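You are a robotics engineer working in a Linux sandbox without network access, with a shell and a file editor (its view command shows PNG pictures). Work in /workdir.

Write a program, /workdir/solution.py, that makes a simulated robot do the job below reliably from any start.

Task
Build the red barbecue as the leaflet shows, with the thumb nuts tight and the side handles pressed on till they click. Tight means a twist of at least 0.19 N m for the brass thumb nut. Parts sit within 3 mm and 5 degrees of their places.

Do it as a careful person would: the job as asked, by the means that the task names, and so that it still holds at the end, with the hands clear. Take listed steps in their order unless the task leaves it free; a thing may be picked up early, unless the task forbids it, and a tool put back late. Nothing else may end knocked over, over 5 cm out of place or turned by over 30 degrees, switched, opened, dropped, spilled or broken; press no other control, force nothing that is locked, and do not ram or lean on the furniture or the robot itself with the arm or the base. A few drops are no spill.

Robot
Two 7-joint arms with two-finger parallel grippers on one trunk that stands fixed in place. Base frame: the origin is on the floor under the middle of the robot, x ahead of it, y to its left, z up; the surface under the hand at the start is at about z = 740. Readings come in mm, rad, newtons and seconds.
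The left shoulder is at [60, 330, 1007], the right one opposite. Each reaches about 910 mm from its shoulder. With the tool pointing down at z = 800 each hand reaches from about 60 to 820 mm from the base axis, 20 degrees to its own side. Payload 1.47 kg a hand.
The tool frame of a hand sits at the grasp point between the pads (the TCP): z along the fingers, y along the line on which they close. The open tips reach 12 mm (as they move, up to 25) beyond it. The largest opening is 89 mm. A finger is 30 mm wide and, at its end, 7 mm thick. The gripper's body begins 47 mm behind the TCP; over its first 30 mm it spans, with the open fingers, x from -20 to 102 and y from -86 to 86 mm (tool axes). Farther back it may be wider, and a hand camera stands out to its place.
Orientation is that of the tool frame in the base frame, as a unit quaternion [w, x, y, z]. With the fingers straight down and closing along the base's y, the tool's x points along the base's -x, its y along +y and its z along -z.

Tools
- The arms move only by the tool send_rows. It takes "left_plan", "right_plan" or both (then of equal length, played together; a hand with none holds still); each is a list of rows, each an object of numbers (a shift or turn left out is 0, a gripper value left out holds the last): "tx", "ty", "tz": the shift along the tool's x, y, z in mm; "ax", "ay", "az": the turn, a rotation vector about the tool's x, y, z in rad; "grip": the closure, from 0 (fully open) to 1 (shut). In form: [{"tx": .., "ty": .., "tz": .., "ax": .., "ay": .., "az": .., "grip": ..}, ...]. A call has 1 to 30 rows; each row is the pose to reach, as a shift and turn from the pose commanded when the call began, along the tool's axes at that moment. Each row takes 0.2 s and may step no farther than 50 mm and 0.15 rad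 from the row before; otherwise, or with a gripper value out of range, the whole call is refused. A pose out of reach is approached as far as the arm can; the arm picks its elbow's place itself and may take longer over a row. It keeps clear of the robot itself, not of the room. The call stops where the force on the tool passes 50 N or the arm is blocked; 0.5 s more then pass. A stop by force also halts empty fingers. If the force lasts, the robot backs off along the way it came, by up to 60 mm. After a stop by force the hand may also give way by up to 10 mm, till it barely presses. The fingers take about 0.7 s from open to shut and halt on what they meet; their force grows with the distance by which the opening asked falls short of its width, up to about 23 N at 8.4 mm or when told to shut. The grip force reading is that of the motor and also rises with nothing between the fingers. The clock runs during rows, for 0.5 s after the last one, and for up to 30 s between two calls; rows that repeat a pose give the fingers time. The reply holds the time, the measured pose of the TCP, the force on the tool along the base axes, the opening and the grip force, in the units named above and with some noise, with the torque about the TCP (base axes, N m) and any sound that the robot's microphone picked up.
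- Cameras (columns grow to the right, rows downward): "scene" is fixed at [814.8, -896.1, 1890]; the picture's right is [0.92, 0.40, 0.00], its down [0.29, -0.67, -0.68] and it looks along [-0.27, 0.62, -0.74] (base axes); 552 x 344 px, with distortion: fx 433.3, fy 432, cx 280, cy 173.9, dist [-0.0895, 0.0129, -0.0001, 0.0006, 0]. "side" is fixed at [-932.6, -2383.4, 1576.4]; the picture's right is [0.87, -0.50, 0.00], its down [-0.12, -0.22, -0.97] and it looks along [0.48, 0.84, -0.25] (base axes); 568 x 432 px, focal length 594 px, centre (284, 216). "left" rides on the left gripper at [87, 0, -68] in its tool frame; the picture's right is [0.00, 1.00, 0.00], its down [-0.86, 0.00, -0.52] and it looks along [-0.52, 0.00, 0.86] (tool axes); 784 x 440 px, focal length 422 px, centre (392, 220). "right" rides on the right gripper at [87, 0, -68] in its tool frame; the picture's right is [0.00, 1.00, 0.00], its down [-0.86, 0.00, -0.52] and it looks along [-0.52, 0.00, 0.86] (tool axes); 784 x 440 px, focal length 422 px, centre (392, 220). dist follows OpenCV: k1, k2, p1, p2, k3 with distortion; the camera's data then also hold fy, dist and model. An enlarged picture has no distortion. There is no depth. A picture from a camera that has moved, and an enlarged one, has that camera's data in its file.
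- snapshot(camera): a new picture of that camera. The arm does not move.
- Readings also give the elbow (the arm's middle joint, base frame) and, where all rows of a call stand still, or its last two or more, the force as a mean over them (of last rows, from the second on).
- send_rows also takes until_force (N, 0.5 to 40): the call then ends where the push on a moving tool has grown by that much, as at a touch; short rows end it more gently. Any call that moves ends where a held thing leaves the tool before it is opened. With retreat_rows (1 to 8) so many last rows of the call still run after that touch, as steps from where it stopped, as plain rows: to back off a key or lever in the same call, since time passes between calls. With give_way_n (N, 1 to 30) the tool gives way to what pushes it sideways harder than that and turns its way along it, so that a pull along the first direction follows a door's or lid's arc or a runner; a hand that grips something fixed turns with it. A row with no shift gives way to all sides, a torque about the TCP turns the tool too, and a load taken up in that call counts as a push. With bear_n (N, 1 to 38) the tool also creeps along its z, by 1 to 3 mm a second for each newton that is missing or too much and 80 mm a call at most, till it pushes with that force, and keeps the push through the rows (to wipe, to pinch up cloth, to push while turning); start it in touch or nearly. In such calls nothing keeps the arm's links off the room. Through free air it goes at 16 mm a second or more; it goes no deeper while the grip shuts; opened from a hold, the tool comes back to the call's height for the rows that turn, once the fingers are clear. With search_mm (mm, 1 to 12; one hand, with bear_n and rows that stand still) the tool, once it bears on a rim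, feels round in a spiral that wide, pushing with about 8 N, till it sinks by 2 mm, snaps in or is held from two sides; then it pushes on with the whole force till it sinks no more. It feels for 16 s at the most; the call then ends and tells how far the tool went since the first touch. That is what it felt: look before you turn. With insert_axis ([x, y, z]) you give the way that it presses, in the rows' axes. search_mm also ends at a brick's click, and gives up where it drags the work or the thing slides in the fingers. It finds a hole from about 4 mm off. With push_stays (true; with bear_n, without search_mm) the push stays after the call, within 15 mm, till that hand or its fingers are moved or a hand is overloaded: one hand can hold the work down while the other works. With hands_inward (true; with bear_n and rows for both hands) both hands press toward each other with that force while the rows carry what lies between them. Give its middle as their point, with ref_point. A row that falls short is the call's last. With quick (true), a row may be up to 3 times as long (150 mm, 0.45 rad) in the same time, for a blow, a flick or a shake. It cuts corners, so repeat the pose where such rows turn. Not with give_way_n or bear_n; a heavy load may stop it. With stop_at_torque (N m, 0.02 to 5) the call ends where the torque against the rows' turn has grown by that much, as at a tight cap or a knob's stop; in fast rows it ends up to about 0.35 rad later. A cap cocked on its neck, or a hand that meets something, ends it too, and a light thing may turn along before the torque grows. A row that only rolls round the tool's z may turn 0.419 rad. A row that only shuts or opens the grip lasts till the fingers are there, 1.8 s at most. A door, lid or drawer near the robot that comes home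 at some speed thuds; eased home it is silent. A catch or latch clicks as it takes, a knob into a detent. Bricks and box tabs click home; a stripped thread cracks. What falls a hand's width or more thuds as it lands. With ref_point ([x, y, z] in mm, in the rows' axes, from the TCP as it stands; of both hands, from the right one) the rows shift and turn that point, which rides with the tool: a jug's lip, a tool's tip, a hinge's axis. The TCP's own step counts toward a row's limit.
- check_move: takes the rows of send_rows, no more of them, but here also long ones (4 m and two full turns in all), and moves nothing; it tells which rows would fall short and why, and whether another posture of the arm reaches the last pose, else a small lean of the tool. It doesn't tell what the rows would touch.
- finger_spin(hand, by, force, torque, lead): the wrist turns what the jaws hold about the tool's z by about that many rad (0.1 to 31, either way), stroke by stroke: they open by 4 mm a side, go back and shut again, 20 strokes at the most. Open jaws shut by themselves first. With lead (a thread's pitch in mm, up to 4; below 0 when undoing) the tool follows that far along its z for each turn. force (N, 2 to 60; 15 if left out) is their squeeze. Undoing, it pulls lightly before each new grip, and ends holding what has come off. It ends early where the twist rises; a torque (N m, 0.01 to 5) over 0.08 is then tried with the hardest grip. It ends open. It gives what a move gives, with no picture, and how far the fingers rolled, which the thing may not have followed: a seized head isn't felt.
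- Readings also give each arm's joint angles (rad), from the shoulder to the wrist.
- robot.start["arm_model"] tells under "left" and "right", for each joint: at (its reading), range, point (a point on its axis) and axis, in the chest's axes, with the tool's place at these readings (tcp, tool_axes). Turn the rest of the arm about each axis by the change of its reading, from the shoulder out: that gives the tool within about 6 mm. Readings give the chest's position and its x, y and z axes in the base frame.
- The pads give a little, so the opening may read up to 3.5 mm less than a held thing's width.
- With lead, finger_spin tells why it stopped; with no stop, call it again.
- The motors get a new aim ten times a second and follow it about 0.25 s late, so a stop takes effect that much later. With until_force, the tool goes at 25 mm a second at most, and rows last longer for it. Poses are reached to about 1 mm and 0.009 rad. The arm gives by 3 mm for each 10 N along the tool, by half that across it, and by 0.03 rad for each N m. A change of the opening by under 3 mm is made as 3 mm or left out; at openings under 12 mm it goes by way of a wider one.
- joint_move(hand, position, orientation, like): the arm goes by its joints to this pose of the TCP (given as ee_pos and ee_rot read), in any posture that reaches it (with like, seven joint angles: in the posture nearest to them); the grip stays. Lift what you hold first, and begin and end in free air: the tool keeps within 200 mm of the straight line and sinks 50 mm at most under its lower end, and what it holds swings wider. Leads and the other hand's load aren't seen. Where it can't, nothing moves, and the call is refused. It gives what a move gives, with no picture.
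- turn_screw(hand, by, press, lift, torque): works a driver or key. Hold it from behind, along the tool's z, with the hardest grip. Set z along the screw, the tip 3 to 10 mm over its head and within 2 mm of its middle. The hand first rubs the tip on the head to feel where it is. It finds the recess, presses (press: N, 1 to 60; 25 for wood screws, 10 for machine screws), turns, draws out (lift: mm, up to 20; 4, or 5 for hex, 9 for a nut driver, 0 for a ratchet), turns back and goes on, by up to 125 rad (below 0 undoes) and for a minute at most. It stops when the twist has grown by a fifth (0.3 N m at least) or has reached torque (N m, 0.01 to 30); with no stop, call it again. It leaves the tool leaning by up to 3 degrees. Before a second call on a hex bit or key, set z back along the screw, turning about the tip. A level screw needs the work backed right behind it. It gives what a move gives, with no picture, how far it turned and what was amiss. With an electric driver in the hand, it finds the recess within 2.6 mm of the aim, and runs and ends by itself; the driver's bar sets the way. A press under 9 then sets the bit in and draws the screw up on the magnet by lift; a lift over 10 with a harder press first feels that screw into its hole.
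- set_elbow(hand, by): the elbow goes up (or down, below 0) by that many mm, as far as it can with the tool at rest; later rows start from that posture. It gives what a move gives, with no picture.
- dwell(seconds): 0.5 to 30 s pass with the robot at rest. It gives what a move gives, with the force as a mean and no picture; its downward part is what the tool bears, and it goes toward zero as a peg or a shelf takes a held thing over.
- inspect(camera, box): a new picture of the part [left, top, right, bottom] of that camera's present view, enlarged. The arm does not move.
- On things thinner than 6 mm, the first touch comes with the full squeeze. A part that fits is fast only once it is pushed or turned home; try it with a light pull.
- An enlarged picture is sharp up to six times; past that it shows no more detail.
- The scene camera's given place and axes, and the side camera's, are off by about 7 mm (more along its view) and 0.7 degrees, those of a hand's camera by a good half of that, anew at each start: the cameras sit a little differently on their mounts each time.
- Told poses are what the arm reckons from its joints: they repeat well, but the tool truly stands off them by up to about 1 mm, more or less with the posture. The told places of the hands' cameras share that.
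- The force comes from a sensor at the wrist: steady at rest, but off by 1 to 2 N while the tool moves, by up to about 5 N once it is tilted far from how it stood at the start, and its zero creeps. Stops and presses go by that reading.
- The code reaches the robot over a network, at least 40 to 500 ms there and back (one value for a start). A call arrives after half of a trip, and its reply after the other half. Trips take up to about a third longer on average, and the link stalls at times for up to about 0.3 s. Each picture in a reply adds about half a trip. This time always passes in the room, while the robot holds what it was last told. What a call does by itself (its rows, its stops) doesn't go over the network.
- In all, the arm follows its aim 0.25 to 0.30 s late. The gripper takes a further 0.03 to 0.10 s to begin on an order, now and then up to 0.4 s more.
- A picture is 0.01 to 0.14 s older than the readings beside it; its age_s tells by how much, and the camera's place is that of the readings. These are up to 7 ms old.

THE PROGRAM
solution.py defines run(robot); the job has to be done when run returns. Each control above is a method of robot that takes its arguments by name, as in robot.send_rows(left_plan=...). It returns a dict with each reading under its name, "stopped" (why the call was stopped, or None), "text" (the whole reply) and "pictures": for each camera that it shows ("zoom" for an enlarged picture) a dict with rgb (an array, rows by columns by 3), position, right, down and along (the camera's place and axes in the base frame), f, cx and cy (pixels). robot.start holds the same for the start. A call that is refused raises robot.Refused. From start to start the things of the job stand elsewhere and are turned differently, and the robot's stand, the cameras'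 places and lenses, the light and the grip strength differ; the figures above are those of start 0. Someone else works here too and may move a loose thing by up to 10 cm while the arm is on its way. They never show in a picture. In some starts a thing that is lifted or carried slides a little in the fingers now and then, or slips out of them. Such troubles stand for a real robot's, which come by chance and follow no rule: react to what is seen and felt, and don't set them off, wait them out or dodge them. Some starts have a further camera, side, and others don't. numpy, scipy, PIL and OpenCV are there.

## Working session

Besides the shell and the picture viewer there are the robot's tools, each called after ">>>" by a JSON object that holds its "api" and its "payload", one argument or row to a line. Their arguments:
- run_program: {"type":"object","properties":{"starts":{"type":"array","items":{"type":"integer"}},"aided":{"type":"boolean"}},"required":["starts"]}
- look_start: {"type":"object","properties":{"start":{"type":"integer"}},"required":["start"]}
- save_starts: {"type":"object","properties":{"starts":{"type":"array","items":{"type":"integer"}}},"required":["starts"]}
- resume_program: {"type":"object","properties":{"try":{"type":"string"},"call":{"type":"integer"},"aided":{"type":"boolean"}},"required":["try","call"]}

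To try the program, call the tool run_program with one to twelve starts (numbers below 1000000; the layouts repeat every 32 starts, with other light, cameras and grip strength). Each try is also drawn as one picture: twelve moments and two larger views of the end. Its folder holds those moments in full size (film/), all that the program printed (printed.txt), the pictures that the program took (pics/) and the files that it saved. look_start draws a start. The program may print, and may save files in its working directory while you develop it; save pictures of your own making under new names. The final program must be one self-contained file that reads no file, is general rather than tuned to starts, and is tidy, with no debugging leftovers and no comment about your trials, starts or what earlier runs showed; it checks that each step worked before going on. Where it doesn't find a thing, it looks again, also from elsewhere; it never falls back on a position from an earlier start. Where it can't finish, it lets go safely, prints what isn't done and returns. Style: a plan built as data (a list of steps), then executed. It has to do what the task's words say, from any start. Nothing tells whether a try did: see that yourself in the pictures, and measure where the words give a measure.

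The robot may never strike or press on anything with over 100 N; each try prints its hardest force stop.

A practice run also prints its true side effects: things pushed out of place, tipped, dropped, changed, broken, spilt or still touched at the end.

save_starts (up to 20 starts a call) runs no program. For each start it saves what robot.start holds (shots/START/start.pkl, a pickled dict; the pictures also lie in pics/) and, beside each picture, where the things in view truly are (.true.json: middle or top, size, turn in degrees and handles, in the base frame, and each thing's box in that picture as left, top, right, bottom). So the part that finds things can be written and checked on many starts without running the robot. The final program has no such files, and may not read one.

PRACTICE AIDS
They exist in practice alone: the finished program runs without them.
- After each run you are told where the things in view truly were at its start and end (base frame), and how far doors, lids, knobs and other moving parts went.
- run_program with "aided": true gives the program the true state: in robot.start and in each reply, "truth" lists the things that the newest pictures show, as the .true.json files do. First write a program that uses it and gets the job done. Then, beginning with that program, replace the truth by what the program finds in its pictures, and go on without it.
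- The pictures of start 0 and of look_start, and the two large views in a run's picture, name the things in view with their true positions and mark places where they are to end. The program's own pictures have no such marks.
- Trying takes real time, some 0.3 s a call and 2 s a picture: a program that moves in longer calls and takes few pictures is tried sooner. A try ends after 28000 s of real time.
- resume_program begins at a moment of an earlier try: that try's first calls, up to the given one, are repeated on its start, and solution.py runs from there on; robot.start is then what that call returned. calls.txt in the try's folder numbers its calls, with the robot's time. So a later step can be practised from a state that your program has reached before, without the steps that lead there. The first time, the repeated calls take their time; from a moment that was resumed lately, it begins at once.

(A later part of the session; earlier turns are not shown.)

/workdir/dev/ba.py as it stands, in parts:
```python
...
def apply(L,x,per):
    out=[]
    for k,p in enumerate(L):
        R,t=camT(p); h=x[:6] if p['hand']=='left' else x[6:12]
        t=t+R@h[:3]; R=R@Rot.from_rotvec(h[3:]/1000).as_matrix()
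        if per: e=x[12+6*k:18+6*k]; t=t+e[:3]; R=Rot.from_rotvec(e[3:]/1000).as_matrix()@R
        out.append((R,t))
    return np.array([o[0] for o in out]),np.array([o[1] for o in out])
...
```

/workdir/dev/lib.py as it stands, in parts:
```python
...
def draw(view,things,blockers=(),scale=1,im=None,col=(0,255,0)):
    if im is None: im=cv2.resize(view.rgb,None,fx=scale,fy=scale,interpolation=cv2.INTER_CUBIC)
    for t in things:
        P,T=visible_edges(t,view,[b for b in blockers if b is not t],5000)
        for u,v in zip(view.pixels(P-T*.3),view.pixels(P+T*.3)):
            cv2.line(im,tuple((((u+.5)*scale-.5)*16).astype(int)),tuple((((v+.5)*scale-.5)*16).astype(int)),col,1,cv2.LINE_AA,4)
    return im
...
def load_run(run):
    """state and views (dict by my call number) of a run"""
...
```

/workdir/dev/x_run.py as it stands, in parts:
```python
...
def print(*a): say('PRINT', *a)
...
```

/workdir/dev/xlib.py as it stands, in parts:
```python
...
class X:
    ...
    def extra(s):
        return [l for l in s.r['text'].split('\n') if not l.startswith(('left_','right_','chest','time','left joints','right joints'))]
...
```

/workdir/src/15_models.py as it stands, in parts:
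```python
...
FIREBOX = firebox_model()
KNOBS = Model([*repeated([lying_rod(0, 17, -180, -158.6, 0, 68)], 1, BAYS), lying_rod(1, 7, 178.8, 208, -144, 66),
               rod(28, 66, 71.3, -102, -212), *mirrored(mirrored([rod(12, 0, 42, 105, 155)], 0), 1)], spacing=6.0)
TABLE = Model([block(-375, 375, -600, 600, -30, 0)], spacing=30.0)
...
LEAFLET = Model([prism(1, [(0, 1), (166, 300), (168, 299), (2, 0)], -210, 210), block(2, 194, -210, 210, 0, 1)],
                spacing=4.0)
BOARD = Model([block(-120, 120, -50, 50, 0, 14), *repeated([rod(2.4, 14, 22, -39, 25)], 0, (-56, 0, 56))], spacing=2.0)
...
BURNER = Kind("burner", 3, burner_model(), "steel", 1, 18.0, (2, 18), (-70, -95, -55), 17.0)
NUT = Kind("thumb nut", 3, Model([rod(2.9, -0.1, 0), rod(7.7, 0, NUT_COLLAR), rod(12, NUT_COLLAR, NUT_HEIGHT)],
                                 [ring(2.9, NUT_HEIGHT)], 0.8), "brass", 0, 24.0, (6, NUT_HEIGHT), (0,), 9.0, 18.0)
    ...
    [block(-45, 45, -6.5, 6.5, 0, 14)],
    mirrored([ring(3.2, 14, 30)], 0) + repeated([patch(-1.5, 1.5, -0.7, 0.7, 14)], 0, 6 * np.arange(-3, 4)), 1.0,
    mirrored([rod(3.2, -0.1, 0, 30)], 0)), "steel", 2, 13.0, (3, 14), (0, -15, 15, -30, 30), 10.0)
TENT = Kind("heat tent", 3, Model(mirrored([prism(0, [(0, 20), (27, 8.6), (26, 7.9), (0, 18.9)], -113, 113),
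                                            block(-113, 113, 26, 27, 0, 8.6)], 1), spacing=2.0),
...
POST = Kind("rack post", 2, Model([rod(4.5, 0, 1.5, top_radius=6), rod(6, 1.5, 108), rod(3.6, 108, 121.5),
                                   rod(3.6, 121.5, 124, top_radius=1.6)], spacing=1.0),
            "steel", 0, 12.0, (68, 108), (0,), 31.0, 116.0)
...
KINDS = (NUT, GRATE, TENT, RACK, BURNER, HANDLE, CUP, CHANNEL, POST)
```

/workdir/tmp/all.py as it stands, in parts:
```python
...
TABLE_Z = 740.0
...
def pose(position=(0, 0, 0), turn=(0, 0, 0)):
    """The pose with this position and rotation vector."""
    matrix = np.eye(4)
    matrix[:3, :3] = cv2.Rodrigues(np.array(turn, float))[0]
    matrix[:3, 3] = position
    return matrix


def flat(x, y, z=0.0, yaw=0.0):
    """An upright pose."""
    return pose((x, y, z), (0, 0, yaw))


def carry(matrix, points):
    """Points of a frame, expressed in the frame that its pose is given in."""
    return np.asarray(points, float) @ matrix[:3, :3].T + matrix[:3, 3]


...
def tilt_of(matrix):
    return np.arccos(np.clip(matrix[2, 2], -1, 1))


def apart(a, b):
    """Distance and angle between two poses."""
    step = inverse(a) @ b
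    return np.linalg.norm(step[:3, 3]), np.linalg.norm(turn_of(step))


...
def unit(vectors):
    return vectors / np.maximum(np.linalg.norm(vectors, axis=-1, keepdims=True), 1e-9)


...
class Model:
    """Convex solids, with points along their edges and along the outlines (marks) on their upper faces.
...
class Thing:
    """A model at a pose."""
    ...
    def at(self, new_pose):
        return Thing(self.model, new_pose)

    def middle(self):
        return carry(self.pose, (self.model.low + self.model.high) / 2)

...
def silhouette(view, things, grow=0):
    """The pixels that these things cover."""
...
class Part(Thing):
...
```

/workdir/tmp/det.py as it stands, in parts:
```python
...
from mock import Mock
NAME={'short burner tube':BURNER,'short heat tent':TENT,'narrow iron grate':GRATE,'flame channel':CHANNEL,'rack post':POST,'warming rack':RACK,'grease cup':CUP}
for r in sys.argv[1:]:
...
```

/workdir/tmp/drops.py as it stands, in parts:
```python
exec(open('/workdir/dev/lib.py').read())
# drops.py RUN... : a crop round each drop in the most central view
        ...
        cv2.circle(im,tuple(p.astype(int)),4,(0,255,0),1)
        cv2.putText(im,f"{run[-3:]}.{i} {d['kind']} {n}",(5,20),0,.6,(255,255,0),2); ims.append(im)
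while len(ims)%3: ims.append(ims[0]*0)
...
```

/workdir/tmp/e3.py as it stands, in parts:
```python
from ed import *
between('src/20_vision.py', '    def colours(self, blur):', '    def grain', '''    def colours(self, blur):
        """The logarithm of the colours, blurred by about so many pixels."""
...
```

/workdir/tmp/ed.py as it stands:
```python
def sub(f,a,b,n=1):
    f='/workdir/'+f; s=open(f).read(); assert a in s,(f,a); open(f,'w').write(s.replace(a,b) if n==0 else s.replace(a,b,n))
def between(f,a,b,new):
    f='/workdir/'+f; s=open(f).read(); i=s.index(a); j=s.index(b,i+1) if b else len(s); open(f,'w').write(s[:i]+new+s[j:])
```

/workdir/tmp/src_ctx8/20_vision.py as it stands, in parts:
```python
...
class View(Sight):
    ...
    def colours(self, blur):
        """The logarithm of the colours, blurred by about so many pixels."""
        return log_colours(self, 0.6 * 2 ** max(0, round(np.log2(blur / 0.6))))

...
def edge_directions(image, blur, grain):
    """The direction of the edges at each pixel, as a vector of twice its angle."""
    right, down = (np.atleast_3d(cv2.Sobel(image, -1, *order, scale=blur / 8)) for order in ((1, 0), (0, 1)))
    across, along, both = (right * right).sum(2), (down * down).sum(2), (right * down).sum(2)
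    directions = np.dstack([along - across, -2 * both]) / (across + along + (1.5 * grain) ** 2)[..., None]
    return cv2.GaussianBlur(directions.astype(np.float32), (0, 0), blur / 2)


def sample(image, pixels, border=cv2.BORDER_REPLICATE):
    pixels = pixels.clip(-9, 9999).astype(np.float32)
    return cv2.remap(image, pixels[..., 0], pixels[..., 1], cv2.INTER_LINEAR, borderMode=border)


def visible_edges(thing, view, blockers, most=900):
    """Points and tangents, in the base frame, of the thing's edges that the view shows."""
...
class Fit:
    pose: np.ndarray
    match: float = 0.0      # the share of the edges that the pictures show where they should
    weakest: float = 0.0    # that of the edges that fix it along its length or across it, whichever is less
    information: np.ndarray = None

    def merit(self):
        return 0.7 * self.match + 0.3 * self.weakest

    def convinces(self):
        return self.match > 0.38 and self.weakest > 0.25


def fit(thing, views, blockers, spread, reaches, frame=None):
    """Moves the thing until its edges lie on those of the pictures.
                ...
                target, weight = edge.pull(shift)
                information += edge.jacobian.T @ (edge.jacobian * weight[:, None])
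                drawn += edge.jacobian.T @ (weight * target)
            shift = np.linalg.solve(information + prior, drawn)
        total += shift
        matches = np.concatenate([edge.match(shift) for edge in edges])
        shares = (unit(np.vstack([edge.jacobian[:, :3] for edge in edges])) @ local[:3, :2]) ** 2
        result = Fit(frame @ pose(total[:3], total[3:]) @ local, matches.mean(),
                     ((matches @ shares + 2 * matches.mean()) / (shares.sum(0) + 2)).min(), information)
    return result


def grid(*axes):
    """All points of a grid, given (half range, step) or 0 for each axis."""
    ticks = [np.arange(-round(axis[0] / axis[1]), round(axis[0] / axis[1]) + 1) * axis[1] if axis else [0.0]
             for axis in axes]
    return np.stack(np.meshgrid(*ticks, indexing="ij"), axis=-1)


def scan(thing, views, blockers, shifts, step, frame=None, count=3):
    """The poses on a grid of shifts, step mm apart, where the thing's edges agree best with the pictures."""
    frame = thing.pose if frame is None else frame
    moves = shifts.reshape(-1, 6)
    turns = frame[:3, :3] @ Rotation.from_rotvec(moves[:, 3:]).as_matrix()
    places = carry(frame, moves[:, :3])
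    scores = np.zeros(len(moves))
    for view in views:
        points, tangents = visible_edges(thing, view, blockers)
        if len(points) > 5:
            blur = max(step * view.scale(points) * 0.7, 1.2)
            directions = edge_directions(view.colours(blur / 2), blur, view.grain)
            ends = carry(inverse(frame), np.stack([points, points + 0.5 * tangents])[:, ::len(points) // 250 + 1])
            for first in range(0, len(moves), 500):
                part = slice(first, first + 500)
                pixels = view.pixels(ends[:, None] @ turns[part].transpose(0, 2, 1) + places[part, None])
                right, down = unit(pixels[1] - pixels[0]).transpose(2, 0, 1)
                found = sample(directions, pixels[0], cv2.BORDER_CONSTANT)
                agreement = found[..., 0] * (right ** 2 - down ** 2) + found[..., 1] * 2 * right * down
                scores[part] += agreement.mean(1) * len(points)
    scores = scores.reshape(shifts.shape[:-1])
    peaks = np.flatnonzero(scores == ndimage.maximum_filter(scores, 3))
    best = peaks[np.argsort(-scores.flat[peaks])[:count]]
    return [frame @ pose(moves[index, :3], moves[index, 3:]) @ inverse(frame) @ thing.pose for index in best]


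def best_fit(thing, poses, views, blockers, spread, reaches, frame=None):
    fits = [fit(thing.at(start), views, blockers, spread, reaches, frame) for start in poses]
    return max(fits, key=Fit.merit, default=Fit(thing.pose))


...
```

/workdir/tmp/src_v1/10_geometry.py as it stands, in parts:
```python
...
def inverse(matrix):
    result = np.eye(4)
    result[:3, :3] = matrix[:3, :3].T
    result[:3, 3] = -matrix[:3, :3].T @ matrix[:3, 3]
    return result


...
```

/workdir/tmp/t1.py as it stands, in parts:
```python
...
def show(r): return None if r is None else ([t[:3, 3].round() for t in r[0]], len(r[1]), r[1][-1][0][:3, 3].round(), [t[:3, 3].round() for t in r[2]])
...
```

View /workdir/tmp/a.png

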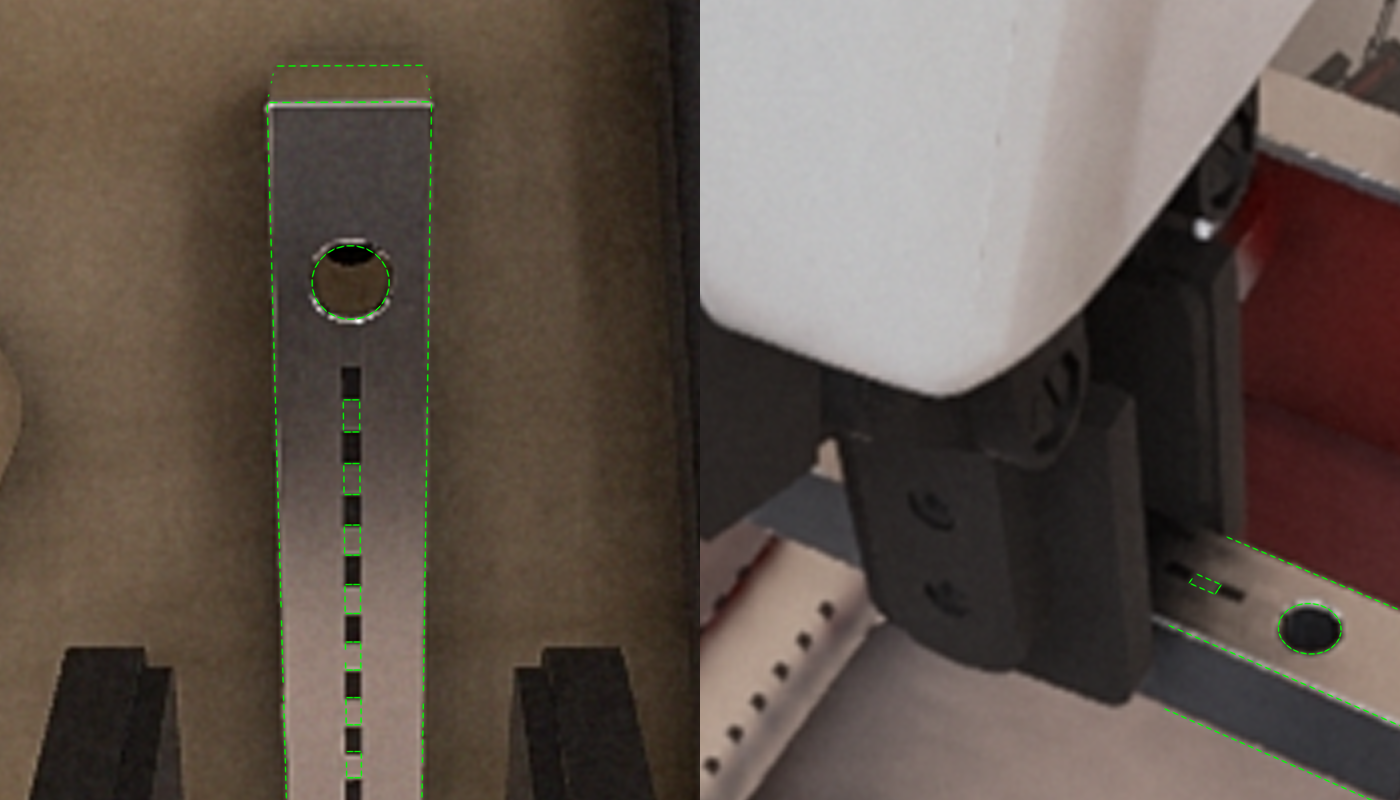

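```bash
cd /workdir/tmp && python3 - <<'E'
from ed import *
sub('src/15_models.py','6 * np.arange(-3, 4))','np.arange(-21, 22, 6))')
sub('src/20_vision.py','''    information: np.ndarray = None

''','''    information: np.ndarray = None
    count: int = 0          # of the edge points in sight

''')
sub('src/20_vision.py','''(shares.sum(0) + 2)).min(), information)''','''(shares.sum(0) + 2)).min(), information, len(matches))''')
between('src/20_vision.py','def scan(','def best_fit','''def agreement(view, directions, points, tangents, turns, places):
    """For each of many poses of some edge points, how well on average they run along the picture's edges."""
    ends, scores = np.stack([points, points + 0.5 * tangents])[:, None], []
    for first in range(0, len(places), 500):
        pixels = view.pixels(ends @ turns[first:first + 500].transpose(0, 2, 1) + places[first:first + 500, None])
        right, down = unit(pixels[1] - pixels[0]).transpose(2, 0, 1)
        found = sample(directions, pixels[0], cv2.BORDER_CONSTANT)
        scores.append((found[..., 0] * (right ** 2 - down ** 2) + found[..., 1] * 2 * right * down).mean(1))
    return np.concatenate(scores)


def scan(thing, views, blockers, shifts, step, frame=None, count=3):
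    """The poses on a grid of shifts, step mm apart, where the thing's edges agree best with the pictures."""
    frame = thing.pose if frame is None else frame
    moves = shifts.reshape(-1, 6)
    turns = frame[:3, :3] @ Rotation.from_rotvec(moves[:, 3:]).as_matrix()
    scores = np.zeros(len(moves))
    for view in views:
        points, tangents = visible_edges(thing, view, blockers)
        if len(points) > 5:
            blur, some = max(step * view.scale(points) * 0.7, 1.2), slice(None, None, len(points) // 250 + 1)
            scores += len(points) * agreement(
                view, edge_directions(view.colours(blur / 2), blur, view.grain), carry(inverse(frame), points[some]),
                tangents[some] @ frame[:3, :3], turns, carry(frame, moves[:, :3]))
    scores = scores.reshape(shifts.shape[:-1])
    peaks = np.flatnonzero(scores == ndimage.maximum_filter(scores, 3))
    best = peaks[np.argsort(-scores.flat[peaks])[:count]]
    return [frame @ pose(moves[index, :3], moves[index, 3:]) @ inverse(frame) @ thing.pose for index in best]


''')
E
cd /workdir && cat > src/27_search.py <<'E'


# ---------------------------------------------------------------------------------------------
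# Finding parts that have fallen
# ---------------------------------------------------------------------------------------------

def unexplained_edges(view, things, scale):
    """The directions of the picture's edges that none of these things accounts for."""
    blur = max(0.5 * scale, 1.2)
    directions = edge_directions(view.colours(blur / 2), blur, view.grain)
    known = np.zeros((*directions.shape[:2], 12), bool)
    for thing in things:
        points, tangents = visible_edges(thing, view, [], 5000)
        pixels = view.pixels(points)
        right, down = (view.pixels(points + tangents) - pixels).T
        known[(*pixels.round().astype(int).T[::-1], np.round(np.arctan2(down, right) * 12 / np.pi).astype(int) % 12)] = True
    width = 2 * round(1.5 * scale + 1.5) + 1
    known = ndimage.maximum_filter(known, (width, width, 3), mode="wrap")
    own = np.round(np.arctan2(directions[..., 1:], directions[..., :1]) * 6 / np.pi).astype(int) % 12
    hidden = silhouette(view, [*view.grippers, *(thing for thing in things if thing.model is LEAFLET)], 4)
    return directions * ~(np.take_along_axis(known, own, 2) | hidden[..., None])


def sketch(model):
    """A few edge points, from the model's middle, and their tangents."""
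    cells = np.c_[model.points / 6, np.abs(model.tangents) * 1.5].round()
    chosen = np.unique(cells, axis=0, return_index=True)[1]
    chosen = np.random.default_rng(0).permutation(chosen)[:200]
    return model.points[chosen] - (model.low + model.high) / 2, model.tangents[chosen]


def search(model, views, things, centre, half, count):
    """The likeliest poses of a part that rests in any attitude with its middle in this box.

    Many random poses are tried, and the best of them climb to where they agree better with the pictures.
    """
    random, (points, tangents) = np.random.default_rng(0), sketch(model)
    radius = np.linalg.norm(points, axis=1).max()
    edges = [(view, view.scale(centre), unexplained_edges(view, things, view.scale(centre))) for view in views]

    def scores(turns, places, blur, most):
        turns = turns.as_matrix()
        sunk = TABLE_Z - 3 - places[:, 2] - (turns[:, 2] @ points.T).min(1)
        return sum(agreement(view, cv2.GaussianBlur(directions, (0, 0), blur * scale), points[:most], tangents[:most], turns, places)
                   for view, scale, directions in edges) - 0.01 * sunk.clip(0)

    tries = int(np.clip(np.prod(half) * radius / 3000, 20000, 150000))
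    angles = random.normal(size=(tries, 3)) * (9, 0.3, 0.3) * random.uniform(size=(tries, 1)) ** 0.7
    turns = Rotation.from_euler("ZYX", angles + random.integers(4, size=(tries, 3)) * (np.pi / 2, 0, np.pi / 2))
    places = centre + random.uniform(-1, 1, (tries, 3)) * half
    for blur, climbers, most in ((8, 300, 25), (8, 300, 40), (6, 300, 40), (4, 200, 60), (3, 150, 60), (2, 100, 100), (1.5, 60, 150)):
        best = np.argsort(-scores(turns, places, blur, most))[:climbers]
        turns, places = turns[best], places[best]
        for _ in range(2):
            steps = random.normal(size=(climbers, 20, 6)) * random.uniform(size=(climbers, 20, 1)) * blur
            steps[:, 0] = 0
            steps, parents = steps.reshape(-1, 6), np.arange(climbers).repeat(20)
            extent = points.std(0)
            turns = turns[parents] * Rotation.from_rotvec(steps[:, 3:] / np.sqrt((extent ** 2).sum() - extent ** 2))
            places = places[parents] + turns.apply(steps[:, :3] * (1 + extent / 15))
            best = scores(turns, places, blur, most).reshape(climbers, 20).argmax(1) + 20 * np.arange(climbers)
            turns, places = turns[best], places[best]
    found = []
    values = scores(turns, places, 1.5, 200)
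    for index in np.argsort(-values):
        place = pose(places[index], turns[index].as_rotvec())
        if len(found) < count and all(np.linalg.norm(place[:3, 3] - other[:3, 3]) > 12 for _, other in found):
            found.append((values[index], place))
    return [(value, place @ pose(-(model.low + model.high) / 2)) for value, place in found]
E
cat > tmp/srch.py <<'E'
exec(open('/workdir/dev/lib.py').read())
K={k.name:k for k in KINDS}; TN={'burner':'short burner tube','heat tent':'short heat tent','grate':'narrow iron grate'}
ims=[]
for run in sys.argv[1:]:
    S,W=load_run(run); TR={n:r for n,c,k,r in S['trace']}; extra=[]
    for i,d in enumerate(S['drops']):
        kind=K[d['kind']]; views=[W[n] for n in d['ns']]
        if kind is NUT: continue
        known=[Part(K[n].model,T,K[n]) for n,T,_ in d['parts']]
        things=[Thing(FIREBOX,S['firebox']),Thing(KNOBS,S['firebox']),Thing(LEAFLET,S['leaflet']),Thing(BOARD,S['board']),Thing(TABLE,S['table'])]+known+extra
        t0=time.time(); c=np.r_[d['spot'][:2],TABLE_Z+65]
        found=search(kind.model,views,things,c,np.array([200,200,65]),4); t1=time.time()
        tr={}
        for n in d['ns']:
            for t in TR[n].get('truth',[]):
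                if t['name']==TN.get(kind.name,kind.name) and all(np.linalg.norm(p.middle()-t['centre'])>10 for p in known+extra if p.kind is kind): tr[tuple(t['centre'])]=t
        print(run[-3:],i,kind.name,'%.1fs'%(t1-t0),[(tuple(map(int,k)),t['tilt']) for k,t in tr.items()][:2],' '.join('%.2f:%d'%(v,min([np.linalg.norm(Thing(kind.model,p).middle()-k) for k in tr]+[999])) for v,p in found),flush=True)
        t=Part(kind.model,found[0][1],kind); extra.append(t)
        n=min(d['ns'],key=lambda n:np.linalg.norm(W[n].pixels(t.middle()[None])[0]-(392,170))); v=W[n]
        im=draw(v,[t]); im=cv2.resize(im,(392,220),interpolation=cv2.INTER_AREA); cv2.putText(im,f"{run[-3:]}.{i} {d['kind']} {n}",(5,20),0,.5,(255,255,0),1); ims.append(im)
while len(ims)%4: ims.append(ims[0]*0)
cv2.imwrite('/workdir/tmp/a.png',np.vstack([np.hstack(ims[i:i+4]) for i in range(0,len(ims),4)])[:,:,::-1])
E
python3 tmp/srch.py 036_start218 036_start219 036_start220 036_start226
```

```text
218 0 side handle 2.9s [] 1.41:999 1.18:999 1.18:999 1.01:999
218 1 burner 3.3s [((565, -196, 829), 75)] 1.04:51 0.99:13 0.99:36 0.98:6
218 2 burner 3.3s [((565, -196, 829), 75), ((476, -270, 750), 0)] 1.24:5 1.23:10 1.22:48 1.21:26
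218 3 flame channel 2.7s [((560, 66, 792), 90)] 1.59:5 1.56:20 1.56:19 1.51:12
218 4 side handle 2.9s [] 2.15:999 1.78:999
218 5 heat tent 3.6s [((596, -145, 841), 22)] 1.62:16 1.23:29 1.16:56 1.10:47
218 6 rack post 3.1s [((615, 0, 791), 90)] 2.33:2 2.18:14
219 0 heat tent 3.7s [((531, -237, 802), 48)] 1.78:2 1.46:11 1.36:29 1.32:20
219 1 rack post 3.0s [((569, -212, 746), 90)] 1.92:43 1.83:37 1.72:21 1.68:11
219 2 grease cup 2.7s [((711, -273, 765), 80)] 0.59:164 0.58:160 0.54:6 0.53:151
219 3 grate 4.0s [((407, 286, 754), 4)] 2.30:3 2.03:9 1.92:20 1.67:22
219 4 warming rack 4.6s [((302, -1, 752), 8)] 1.95:30 1.92:25 1.92:4 1.91:30
220 1 flame channel 3.0s [((476, 120, 792), 90)] 1.45:12 1.42:7 1.41:11 1.38:23
220 2 side handle 3.2s [] 1.85:999 1.61:999
220 3 burner 3.6s [((443, -27, 750), 0)] 0.64:320 0.60:49 0.58:13 0.57:320
220 4 burner 3.6s [((502, 136, 809), 58), ((443, -27, 750), 0)] 1.03:9 1.00:31 0.98:48 0.96:26
220 5 flame channel 3.0s [((500, 246, 792), 90), ((476, 120, 792), 90)] 1.80:8 1.66:6 1.56:22 1.56:15
220 6 heat tent 4.0s [((622, -78, 749), 158)] 2.03:1 1.65:11 1.49:15 1.38:22
226 0 side handle 3.1s [] 1.81:999 1.77:999
226 1 heat tent 4.0s [((524, 23, 820), 86)] 1.61:1 1.26:52 1.26:15 1.25:48
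226 2 rack post 3.2s [((527, -362, 746), 90)] 2.37:5 2.23:14
226 3 grease cup 2.9s [((468, -104, 764), 82)] 0.46:1 0.43:193 0.43:13 0.43:19
226 4 grate 4.1s [((476, 454, 791), 21)] 1.39:6 1.13:8 1.09:13 1.04:20
226 5 warming rack 4.4s [((411, 133, 855), 1)] 1.39:36 1.37:23 1.32:36 1.30:23
226 7 flame channel 2.8s [((238, -60, 746), 90)] 1.89:13 1.87:24 1.59:38 1.32:61
```

```bash
cd /workdir/tmp && python3 - <<'E'
from ed import *
between('src/20_vision.py','def agreement(','def scan(','''def agreement(view, directions, points, tangents, turns, places):
    """For each of many poses of some edge points, how well each of them runs along the picture's edges."""
    ends, scores = np.stack([points, points + 0.5 * tangents])[:, None], []
    for first in range(0, len(places), 500):
        pixels = view.pixels(ends @ turns[first:first + 500].transpose(0, 2, 1) + places[first:first + 500, None])
        right, down = unit(pixels[1] - pixels[0]).transpose(2, 0, 1)
        found = sample(directions, pixels[0], cv2.BORDER_CONSTANT)
        scores.append(np.float32(found[..., 0] * (right ** 2 - down ** 2) + found[..., 1] * 2 * right * down))
    return np.vstack(scores)


''')
sub('src/20_vision.py','turns, carry(frame, moves[:, :3]))','turns, carry(frame, moves[:, :3])).mean(1)')
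between('src/27_search.py','def sketch(',None,'''class Search:
    """Finds a part that rests in any attitude.

    Many poses of its middle are tried, and the best of them climb to where they agree better with the pictures.
    """

    def __init__(self, kind, views, things, centre):
        model = kind.model
        self.kind, self.middle, self.random = kind, pose((model.low + model.high) / 2), np.random.default_rng(0)
        self.edges = [(view, view.scale(centre), unexplained_edges(view, things, view.scale(centre))) for view in views]
        cells = np.c_[model.points / 5, np.abs(model.tangents) * 1.5, model.normals.sum(1) * 0.7].round()
        chosen = self.random.permutation(np.unique(cells, axis=0, return_index=True)[1])
        self.points, self.tangents = model.points[chosen] - self.middle[:3, 3], model.tangents[chosen]
        self.normals, self.sharp = model.normals[chosen], model.sharp[chosen]

    def scores(self, turns, places, blur, most):
        """How well each pose agrees with the pictures, judged by so many edge points."""
        turns, points = turns.as_matrix(), self.points[:most]
        total = -0.01 * (TABLE_Z - 3 - places[:, 2] - (turns[:, 2] @ points.T).min(1)).clip(0)
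        for view, scale, directions in self.edges:
            rays = np.einsum("nij,ni->nj", turns, unit(view.camera[:3, 3] - places))
            first, second = np.float32(rays @ self.normals[:most].transpose(1, 2, 0))
            shown = np.where(self.sharp[:most], np.maximum(first, second) > 0, np.abs(first + second) < 0.6)
            blurred = cv2.GaussianBlur(directions, (0, 0), blur * scale)
            total += (agreement(view, blurred, points, self.tangents[:most], turns, places) * shown).mean(1)
        return total

    def climb(self, turns, places, blur, most, brood=20):
        """For each pose, the best of some poses near it."""
        steps = self.random.normal(size=(len(places), brood, 6)) * self.random.uniform(size=(len(places), brood, 1)) * blur
        steps[:, 0] = 0
        steps, parents, extent = steps.reshape(-1, 6), np.arange(len(places)).repeat(brood), self.points.std(0)
        turns = turns[parents] * Rotation.from_rotvec(steps[:, 3:] / np.sqrt((extent ** 2).sum() - extent ** 2))
        places = places[parents] + turns.apply(steps[:, :3] * (1 + extent / 8))
        best = self.scores(turns, places, blur, most).reshape(-1, brood).argmax(1) + np.arange(0, len(places), brood)
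        return turns[best], places[best]

    def places(self, centre, half, count):
        """The likeliest poses that have the middle in this box."""
        tries = int(np.clip(np.prod(half) / 30, 30000, 150000))
        angles = self.random.normal(size=(tries, 3)) * (9, 0.3, 0.3) * self.random.uniform(size=(tries, 1)) ** 0.7
        turns = Rotation.from_euler("ZYX", angles + self.random.integers(4, size=(tries, 3)) * (np.pi / 2, 0, np.pi / 2))
        places = centre + self.random.uniform(-1, 1, (tries, 3)) * half
        for blur, climbers, most in ((7, 300, 40), (5, 300, 60), (4, 200, 80), (3, 150, 100), (2, 100, 150), (1.5, 60, 250)):
            best = np.argsort(-self.scores(turns, places, blur, most))[:climbers]
            turns, places = self.climb(*self.climb(turns[best], places[best], blur, most), blur, most)
        found = []
        for index in np.argsort(-self.scores(turns, places, 1.5, 400)):
            if len(found) < count and all(np.linalg.norm(places[index] - other[:3, 3]) > 20 for other in found):
                found.append(pose(places[index], turns[index].as_rotvec()))
        return [place @ inverse(self.middle) for place in found]


def fit_any_way_up(kind, place, views, blockers):
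    """The best fit of a part that has about this pose, but may be rolled over or turned end for end."""
    middle = pose((kind.model.low + kind.model.high) / 2)
    long = np.eye(3)[0 if kind.turns else 2]
    rolls = {BURNER: 8, POST: 2}.get(kind, 4)
    ends = (0, np.pi)[:1 + (kind.turns == 1)]
    spread = np.r_[2, 2, 2, np.where(long, 0.2 * (kind.turns > 0), 0.06)]
    fits = []
    for roll, end in itertools.product(np.arange(rolls) * 2 * np.pi / rolls, ends):
        frame = place @ middle @ flat(0, 0, 0, end) @ pose(turn=(roll, 0, 0))
        thing = Thing(kind.model, frame @ inverse(middle))
        reach = np.where(long, 6 + thing.radius() / 3, 4)
        starts = [thing.pose] + scan(thing, views, blockers, grid(*((size, 2) for size in reach), 0, 0, 0), 2.0, frame, 1)
        fits += [fit(thing.at(start), views, blockers, spread, (3, 1.5, 0.8, 0.4), start @ middle) for start in starts]
    return fits
''')
E
cd /workdir && cat > tmp/srch.py <<'E'
exec(open('/workdir/dev/lib.py').read())
K={k.name:k for k in KINDS}; TN={'burner':'short burner tube','heat tent':'short heat tent','grate':'narrow iron grate'}
ims=[]
for run in sys.argv[1:]:
    S,W=load_run(run); TR={n:r for n,c,k,r in S['trace']}; extra=[]
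    for i,d in enumerate(S['drops']):
        kind=K[d['kind']]; views=[W[n] for n in d['ns']]
        if kind is NUT: continue
        known=[Part(K[n].model,T,K[n]) for n,T,_ in d['parts']]
        things=[Thing(FIREBOX,S['firebox']),Thing(KNOBS,S['firebox']),Thing(LEAFLET,S['leaflet']),Thing(BOARD,S['board'])]+known+extra
        t0=time.time(); c=np.r_[d['spot'][:2],TABLE_Z+65]
        found=Search(kind,views,things+[Thing(TABLE,S['table'])],c).places(c,np.array([200,200,65]),3); t1=time.time()
        tr={}
        for n in d['ns']:
            for t in TR[n].get('truth',[]):
                if t['name']==TN.get(kind.name,kind.name) and all(np.linalg.norm(p.middle()-t['centre'])>10 for p in known+extra if p.kind is kind): tr[tuple(t['centre'])]=t
        err=lambda p:min([np.linalg.norm(Thing(kind.model,p).middle()-k) for k in tr]+[999])
        fits=sorted(fit_any_way_up(kind,found[0],views,things),key=lambda f:-f.count*(f.match-.3)); show=[]
        for f in fits:
            if all(apart(f.pose,g.pose)[1]>.3 for g in show): show.append(f)
        print(run[-3:],i,kind.name,'%.0f+%.0fs'%(t1-t0,time.time()-t1),[t['tilt'] for k,t in tr.items()][:2],[int(err(p)) for p in found],' | '.join('%d:%.2f/%.2f e%d t%d'%(f.count*(f.match-.3),f.match,f.weakest,err(f.pose),np.degrees(tilt_of(f.pose))) for f in show[:3]),flush=True)
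        t=Part(kind.model,fits[0].pose,kind); extra.append(t)
        n=min(d['ns'],key=lambda n:np.linalg.norm(W[n].pixels(t.middle()[None])[0]-(392,170))); v=W[n]
        im=draw(v,[t]); im=cv2.resize(im,(392,220),interpolation=cv2.INTER_AREA); cv2.putText(im,f"{run[-3:]}.{i} {d['kind']} {n}",(5,20),0,.5,(255,255,0),1); ims.append(im)
while len(ims)%4: ims.append(ims[0]*0)
cv2.imwrite('/workdir/tmp/a.png',np.vstack([np.hstack(ims[i:i+4]) for i in range(0,len(ims),4)])[:,:,::-1])
E
export OMP_NUM_THREADS=1 OPENBLAS_NUM_THREADS=1; python3 tmp/srch.py 036_start218 036_start219 > tmp/o1.txt & python3 tmp/srch.py 036_start220 036_start226 > tmp/o2.txt; wait; cat tmp/o1.txt tmp/o2.txt
```

```text
218 0 side handle 5+1s [] [999, 999, 999] 395:0.49/0.44 e999 t144 | 322:0.48/0.43 e999 t37 | 265:0.42/0.40 e999 t88
218 1 burner 5+7s [75] [32, 16, 21] 219:0.38/0.36 e26 t65 | 205:0.37/0.37 e28 t59 | 182:0.35/0.33 e22 t48
218 2 burner 5+7s [75, 0] [66, 16, 27] 156:0.34/0.29 e62 t60 | 145:0.34/0.27 e61 t41 | 95:0.32/0.29 e56 t61
218 3 flame channel 5+1s [90] [8, 28, 12] 662:0.80/0.60 e3 t84 | 657:0.78/0.57 e3 t98 | 333:0.54/0.30 e3 t173
218 4 side handle 4+1s [] [999, 999] 729:0.65/0.67 e999 t87 | 533:0.62/0.50 e999 t2 | 532:0.55/0.54 e999 t175
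218 5 heat tent 5+2s [22] [25, 4, 180] 509:0.43/0.19 e20 t15 | 494:0.40/0.25 e22 t164 | 78:0.32/0.33 e19 t95
218 6 rack post 5+1s [90] [34, 38, 45] 98:0.40/0.40 e30 t9 | 63:0.36/0.36 e32 t169
219 0 heat tent 5+2s [48] [20, 6, 27] 1677:0.74/0.54 e2 t48 | 887:0.49/0.23 e9 t132 | 262:0.38/0.28 e15 t49
219 1 rack post 5+1s [90] [52] 90:0.37/0.28 e52 t19 | 47:0.34/0.27 e42 t160
219 2 grease cup 5+1s [80] [4, 22, 153] 57:0.32/0.32 e2 t12 | 55:0.32/0.30 e1 t166 | -134:0.25/0.27 e6 t80
219 3 grate 5+2s [4] [0, 25, 21] 2247:0.75/0.59 e1 t176 | 2245:0.75/0.59 e1 t3 | -23:0.29/0.31 e7 t88
219 4 warming rack 5+3s [8] [4, 25, 40] 2196:0.64/0.55 e2 t7 | 2013:0.62/0.39 e10 t172 | 904:0.45/0.40 e1 t105
220 1 flame channel 5+1s [90] [3, 19, 25] 543:0.66/0.61 e1 t84 | 480:0.63/0.58 e1 t96 | 243:0.47/0.31 e1 t175
220 2 side handle 4+1s [] [999, 999] 770:0.65/0.55 e999 t85 | 504:0.59/0.43 e999 t3 | 502:0.55/0.51 e999 t177
220 3 burner 4+7s [0] [102, 203, 238] -83:0.25/0.19 e106 t119 | -107:0.24/0.19 e105 t121 | -121:0.22/0.14 e77 t106
220 4 burner 5+7s [58, 0] [60, 79, 42] 102:0.35/0.33 e76 t107 | 85:0.34/0.35 e59 t125 | 71:0.35/0.29 e74 t126
220 5 flame channel 4+1s [90] [2, 25, 20] 681:0.71/0.56 e1 t96 | 607:0.69/0.65 e1 t89 | 320:0.52/0.32 e3 t173
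220 6 heat tent 5+2s [158] [3, 35, 44] 1951:0.74/0.73 e0 t156 | 817:0.54/0.28 e11 t24 | 425:0.45/0.24 e16 t78
226 0 side handle 5+1s [] [999] 425:0.53/0.40 e999 t87 | 138:0.41/0.33 e999 t106 | 111:0.42/0.32 e999 t19
226 1 heat tent 4+2s [86] [3, 47, 45] 1986:0.78/0.64 e0 t85 | 515:0.44/0.35 e3 t103 | 100:0.33/0.31 e7 t11
226 2 rack post 5+1s [90] [46, 55, 52] 16:0.31/0.32 e37 t53 | -28:0.28/0.29 e33 t124
226 3 grease cup 5+1s [82] [12, 29, 215] 196:0.36/0.33 e12 t173 | 169:0.36/0.32 e11 t6 | 13:0.31/0.30 e13 t96
226 4 grate 5+2s [21] [8, 13, 25] 1260:0.50/0.37 e3 t15 | 1249:0.50/0.36 e3 t164 | 283:0.37/0.28 e11 t86
226 5 warming rack 5+3s [1] [33, 25, 79] 774:0.44/0.43 e27 t13 | 640:0.43/0.27 e35 t103 | 474:0.38/0.33 e28 t175
226 7 flame channel 4+1s [90] [13, 7, 41] 799:0.77/0.47 e3 t82 | 797:0.76/0.43 e4 t98 | 569:0.64/0.37 e2 t171
```

```bash
cd /workdir/tmp && python3 - <<'E'
from ed import *
sub('src/27_search.py','''        model = kind.model
        self.kind, self.middle, self.random = kind, pose''','''        model = Model(kind.model.solids)
        self.middle, self.random = pose''')
sub('src/27_search.py','''            shown = np.where(self.sharp[:most], np.maximum(first, second) > 0, np.abs(first + second) < 0.6)
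''','''            length = np.sqrt(1.001 - np.float32(rays @ self.tangents[:most].T) ** 2)
            shown = np.where(self.sharp[:most], length * (np.maximum(first, second) > 0), (length - np.abs(first + second)).clip(0))
''')
E
cd /workdir; export OMP_NUM_THREADS=1 OPENBLAS_NUM_THREADS=1; python3 tmp/srch.py 036_start218 036_start219 > tmp/o1.txt & python3 tmp/srch.py 036_start220 036_start226 > tmp/o2.txt; wait; cat tmp/o1.txt tmp/o2.txt
```

```text
218 0 side handle 5+1s [] [999, 999, 999] 312:0.47/0.51 e999 t25 | 289:0.45/0.40 e999 t154 | 140:0.36/0.30 e999 t90
218 1 burner 5+7s [75] [48, 10, 34] 297:0.42/0.40 e81 t30 | 294:0.48/0.34 e31 t56 | 246:0.40/0.37 e81 t22
218 2 burner 5+8s [75, 0] [3, 22, 32] 1208:0.56/0.55 e2 t12 | 679:0.46/0.36 e3 t61 | 587:0.46/0.48 e2 t81
218 3 flame channel 5+1s [90] [1] 646:0.80/0.60 e3 t83 | 627:0.76/0.57 e3 t96 | 355:0.56/0.28 e3 t179
218 4 side handle 5+1s [] [999, 999] 730:0.65/0.67 e999 t87 | 533:0.63/0.50 e999 t2 | 363:0.50/0.50 e999 t178
218 5 heat tent 5+2s [22] [1, 30, 49] 1994:0.79/0.80 e1 t22 | 764:0.45/0.33 e10 t160 | -55:0.29/0.26 e10 t113
218 6 rack post 5+1s [90] [19, 28, 28] 598:0.66/0.67 e1 t89 | 527:0.62/0.66 e3 t90
219 0 heat tent 5+2s [48] [7, 29, 15] 1669:0.74/0.53 e2 t48 | 934:0.50/0.41 e9 t132 | 364:0.41/0.30 e16 t60
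219 1 rack post 5+1s [90] [7, 24, 27] 446:0.73/0.70 e2 t91 | 351:0.65/0.61 e2 t83
219 2 grease cup 5+1s [80] [2] 293:0.41/0.27 e2 t79 | 117:0.34/0.31 e1 t32 | 16:0.31/0.30 e3 t146
219 3 grate 4+2s [4] [4, 17, 38] 2248:0.75/0.60 e1 t176 | 2245:0.75/0.59 e1 t3 | 203:0.37/0.36 e7 t90
219 4 warming rack 4+3s [8] [8, 26, 53] 2199:0.64/0.54 e2 t7 | 2027:0.62/0.40 e10 t172 | 971:0.48/0.35 e10 t85
220 1 flame channel 5+1s [90] [2] 543:0.66/0.61 e1 t84 | 482:0.63/0.58 e1 t96 | 253:0.48/0.31 e2 t172
220 2 side handle 5+1s [] [999, 999] 742:0.64/0.55 e999 t85 | 510:0.59/0.43 e999 t3 | 492:0.54/0.52 e999 t177
220 3 burner 5+7s [0] [6, 23, 31] 560:0.58/0.54 e0 t3 | 345:0.48/0.47 e4 t40 | 251:0.51/0.51 e6 t151
220 4 burner 5+9s [58] [16, 43, 22] 291:0.37/0.33 e9 t73 | 279:0.36/0.32 e16 t65 | 216:0.37/0.32 e11 t96
220 5 flame channel 5+1s [90] [1] 688:0.71/0.60 e1 t96 | 607:0.69/0.66 e1 t90 | 333:0.53/0.31 e3 t161
220 6 heat tent 5+2s [158] [1, 32, 29] 1948:0.74/0.72 e0 t156 | 777:0.54/0.21 e2 t22 | 735:0.56/0.19 e23 t61
226 0 side handle 5+1s [] [999, 999] 747:0.65/0.63 e999 t89 | 610:0.61/0.49 e999 t178 | 475:0.58/0.44 e999 t2
226 1 heat tent 5+2s [86] [44, 58, 10] 396:0.51/0.39 e44 t75 | 387:0.49/0.32 e47 t106 | 304:0.45/0.42 e48 t91
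226 2 rack post 5+1s [90] [9, 16, 26] 491:0.62/0.64 e2 t91 | 413:0.56/0.58 e4 t87
226 3 grease cup 5+1s [82] [10, 23, 132] 221:0.37/0.33 e12 t175 | 213:0.38/0.36 e11 t4 | 96:0.34/0.37 e12 t88
226 4 grate 4+2s [21] [8, 27, 24] 2666:0.73/0.60 e0 t21 | 2661:0.72/0.60 e0 t158 | 308:0.38/0.29 e6 t87
226 5 warming rack 5+3s [1] [35, 25, 33] 1043:0.44/0.36 e29 t164 | 775:0.46/0.32 e38 t104 | 670:0.41/0.37 e29 t17
226 7 flame channel 4+1s [90] [3, 106, 126] 891:0.80/0.70 e2 t96 | 865:0.80/0.71 e1 t83 | 574:0.64/0.40 e1 t172
```

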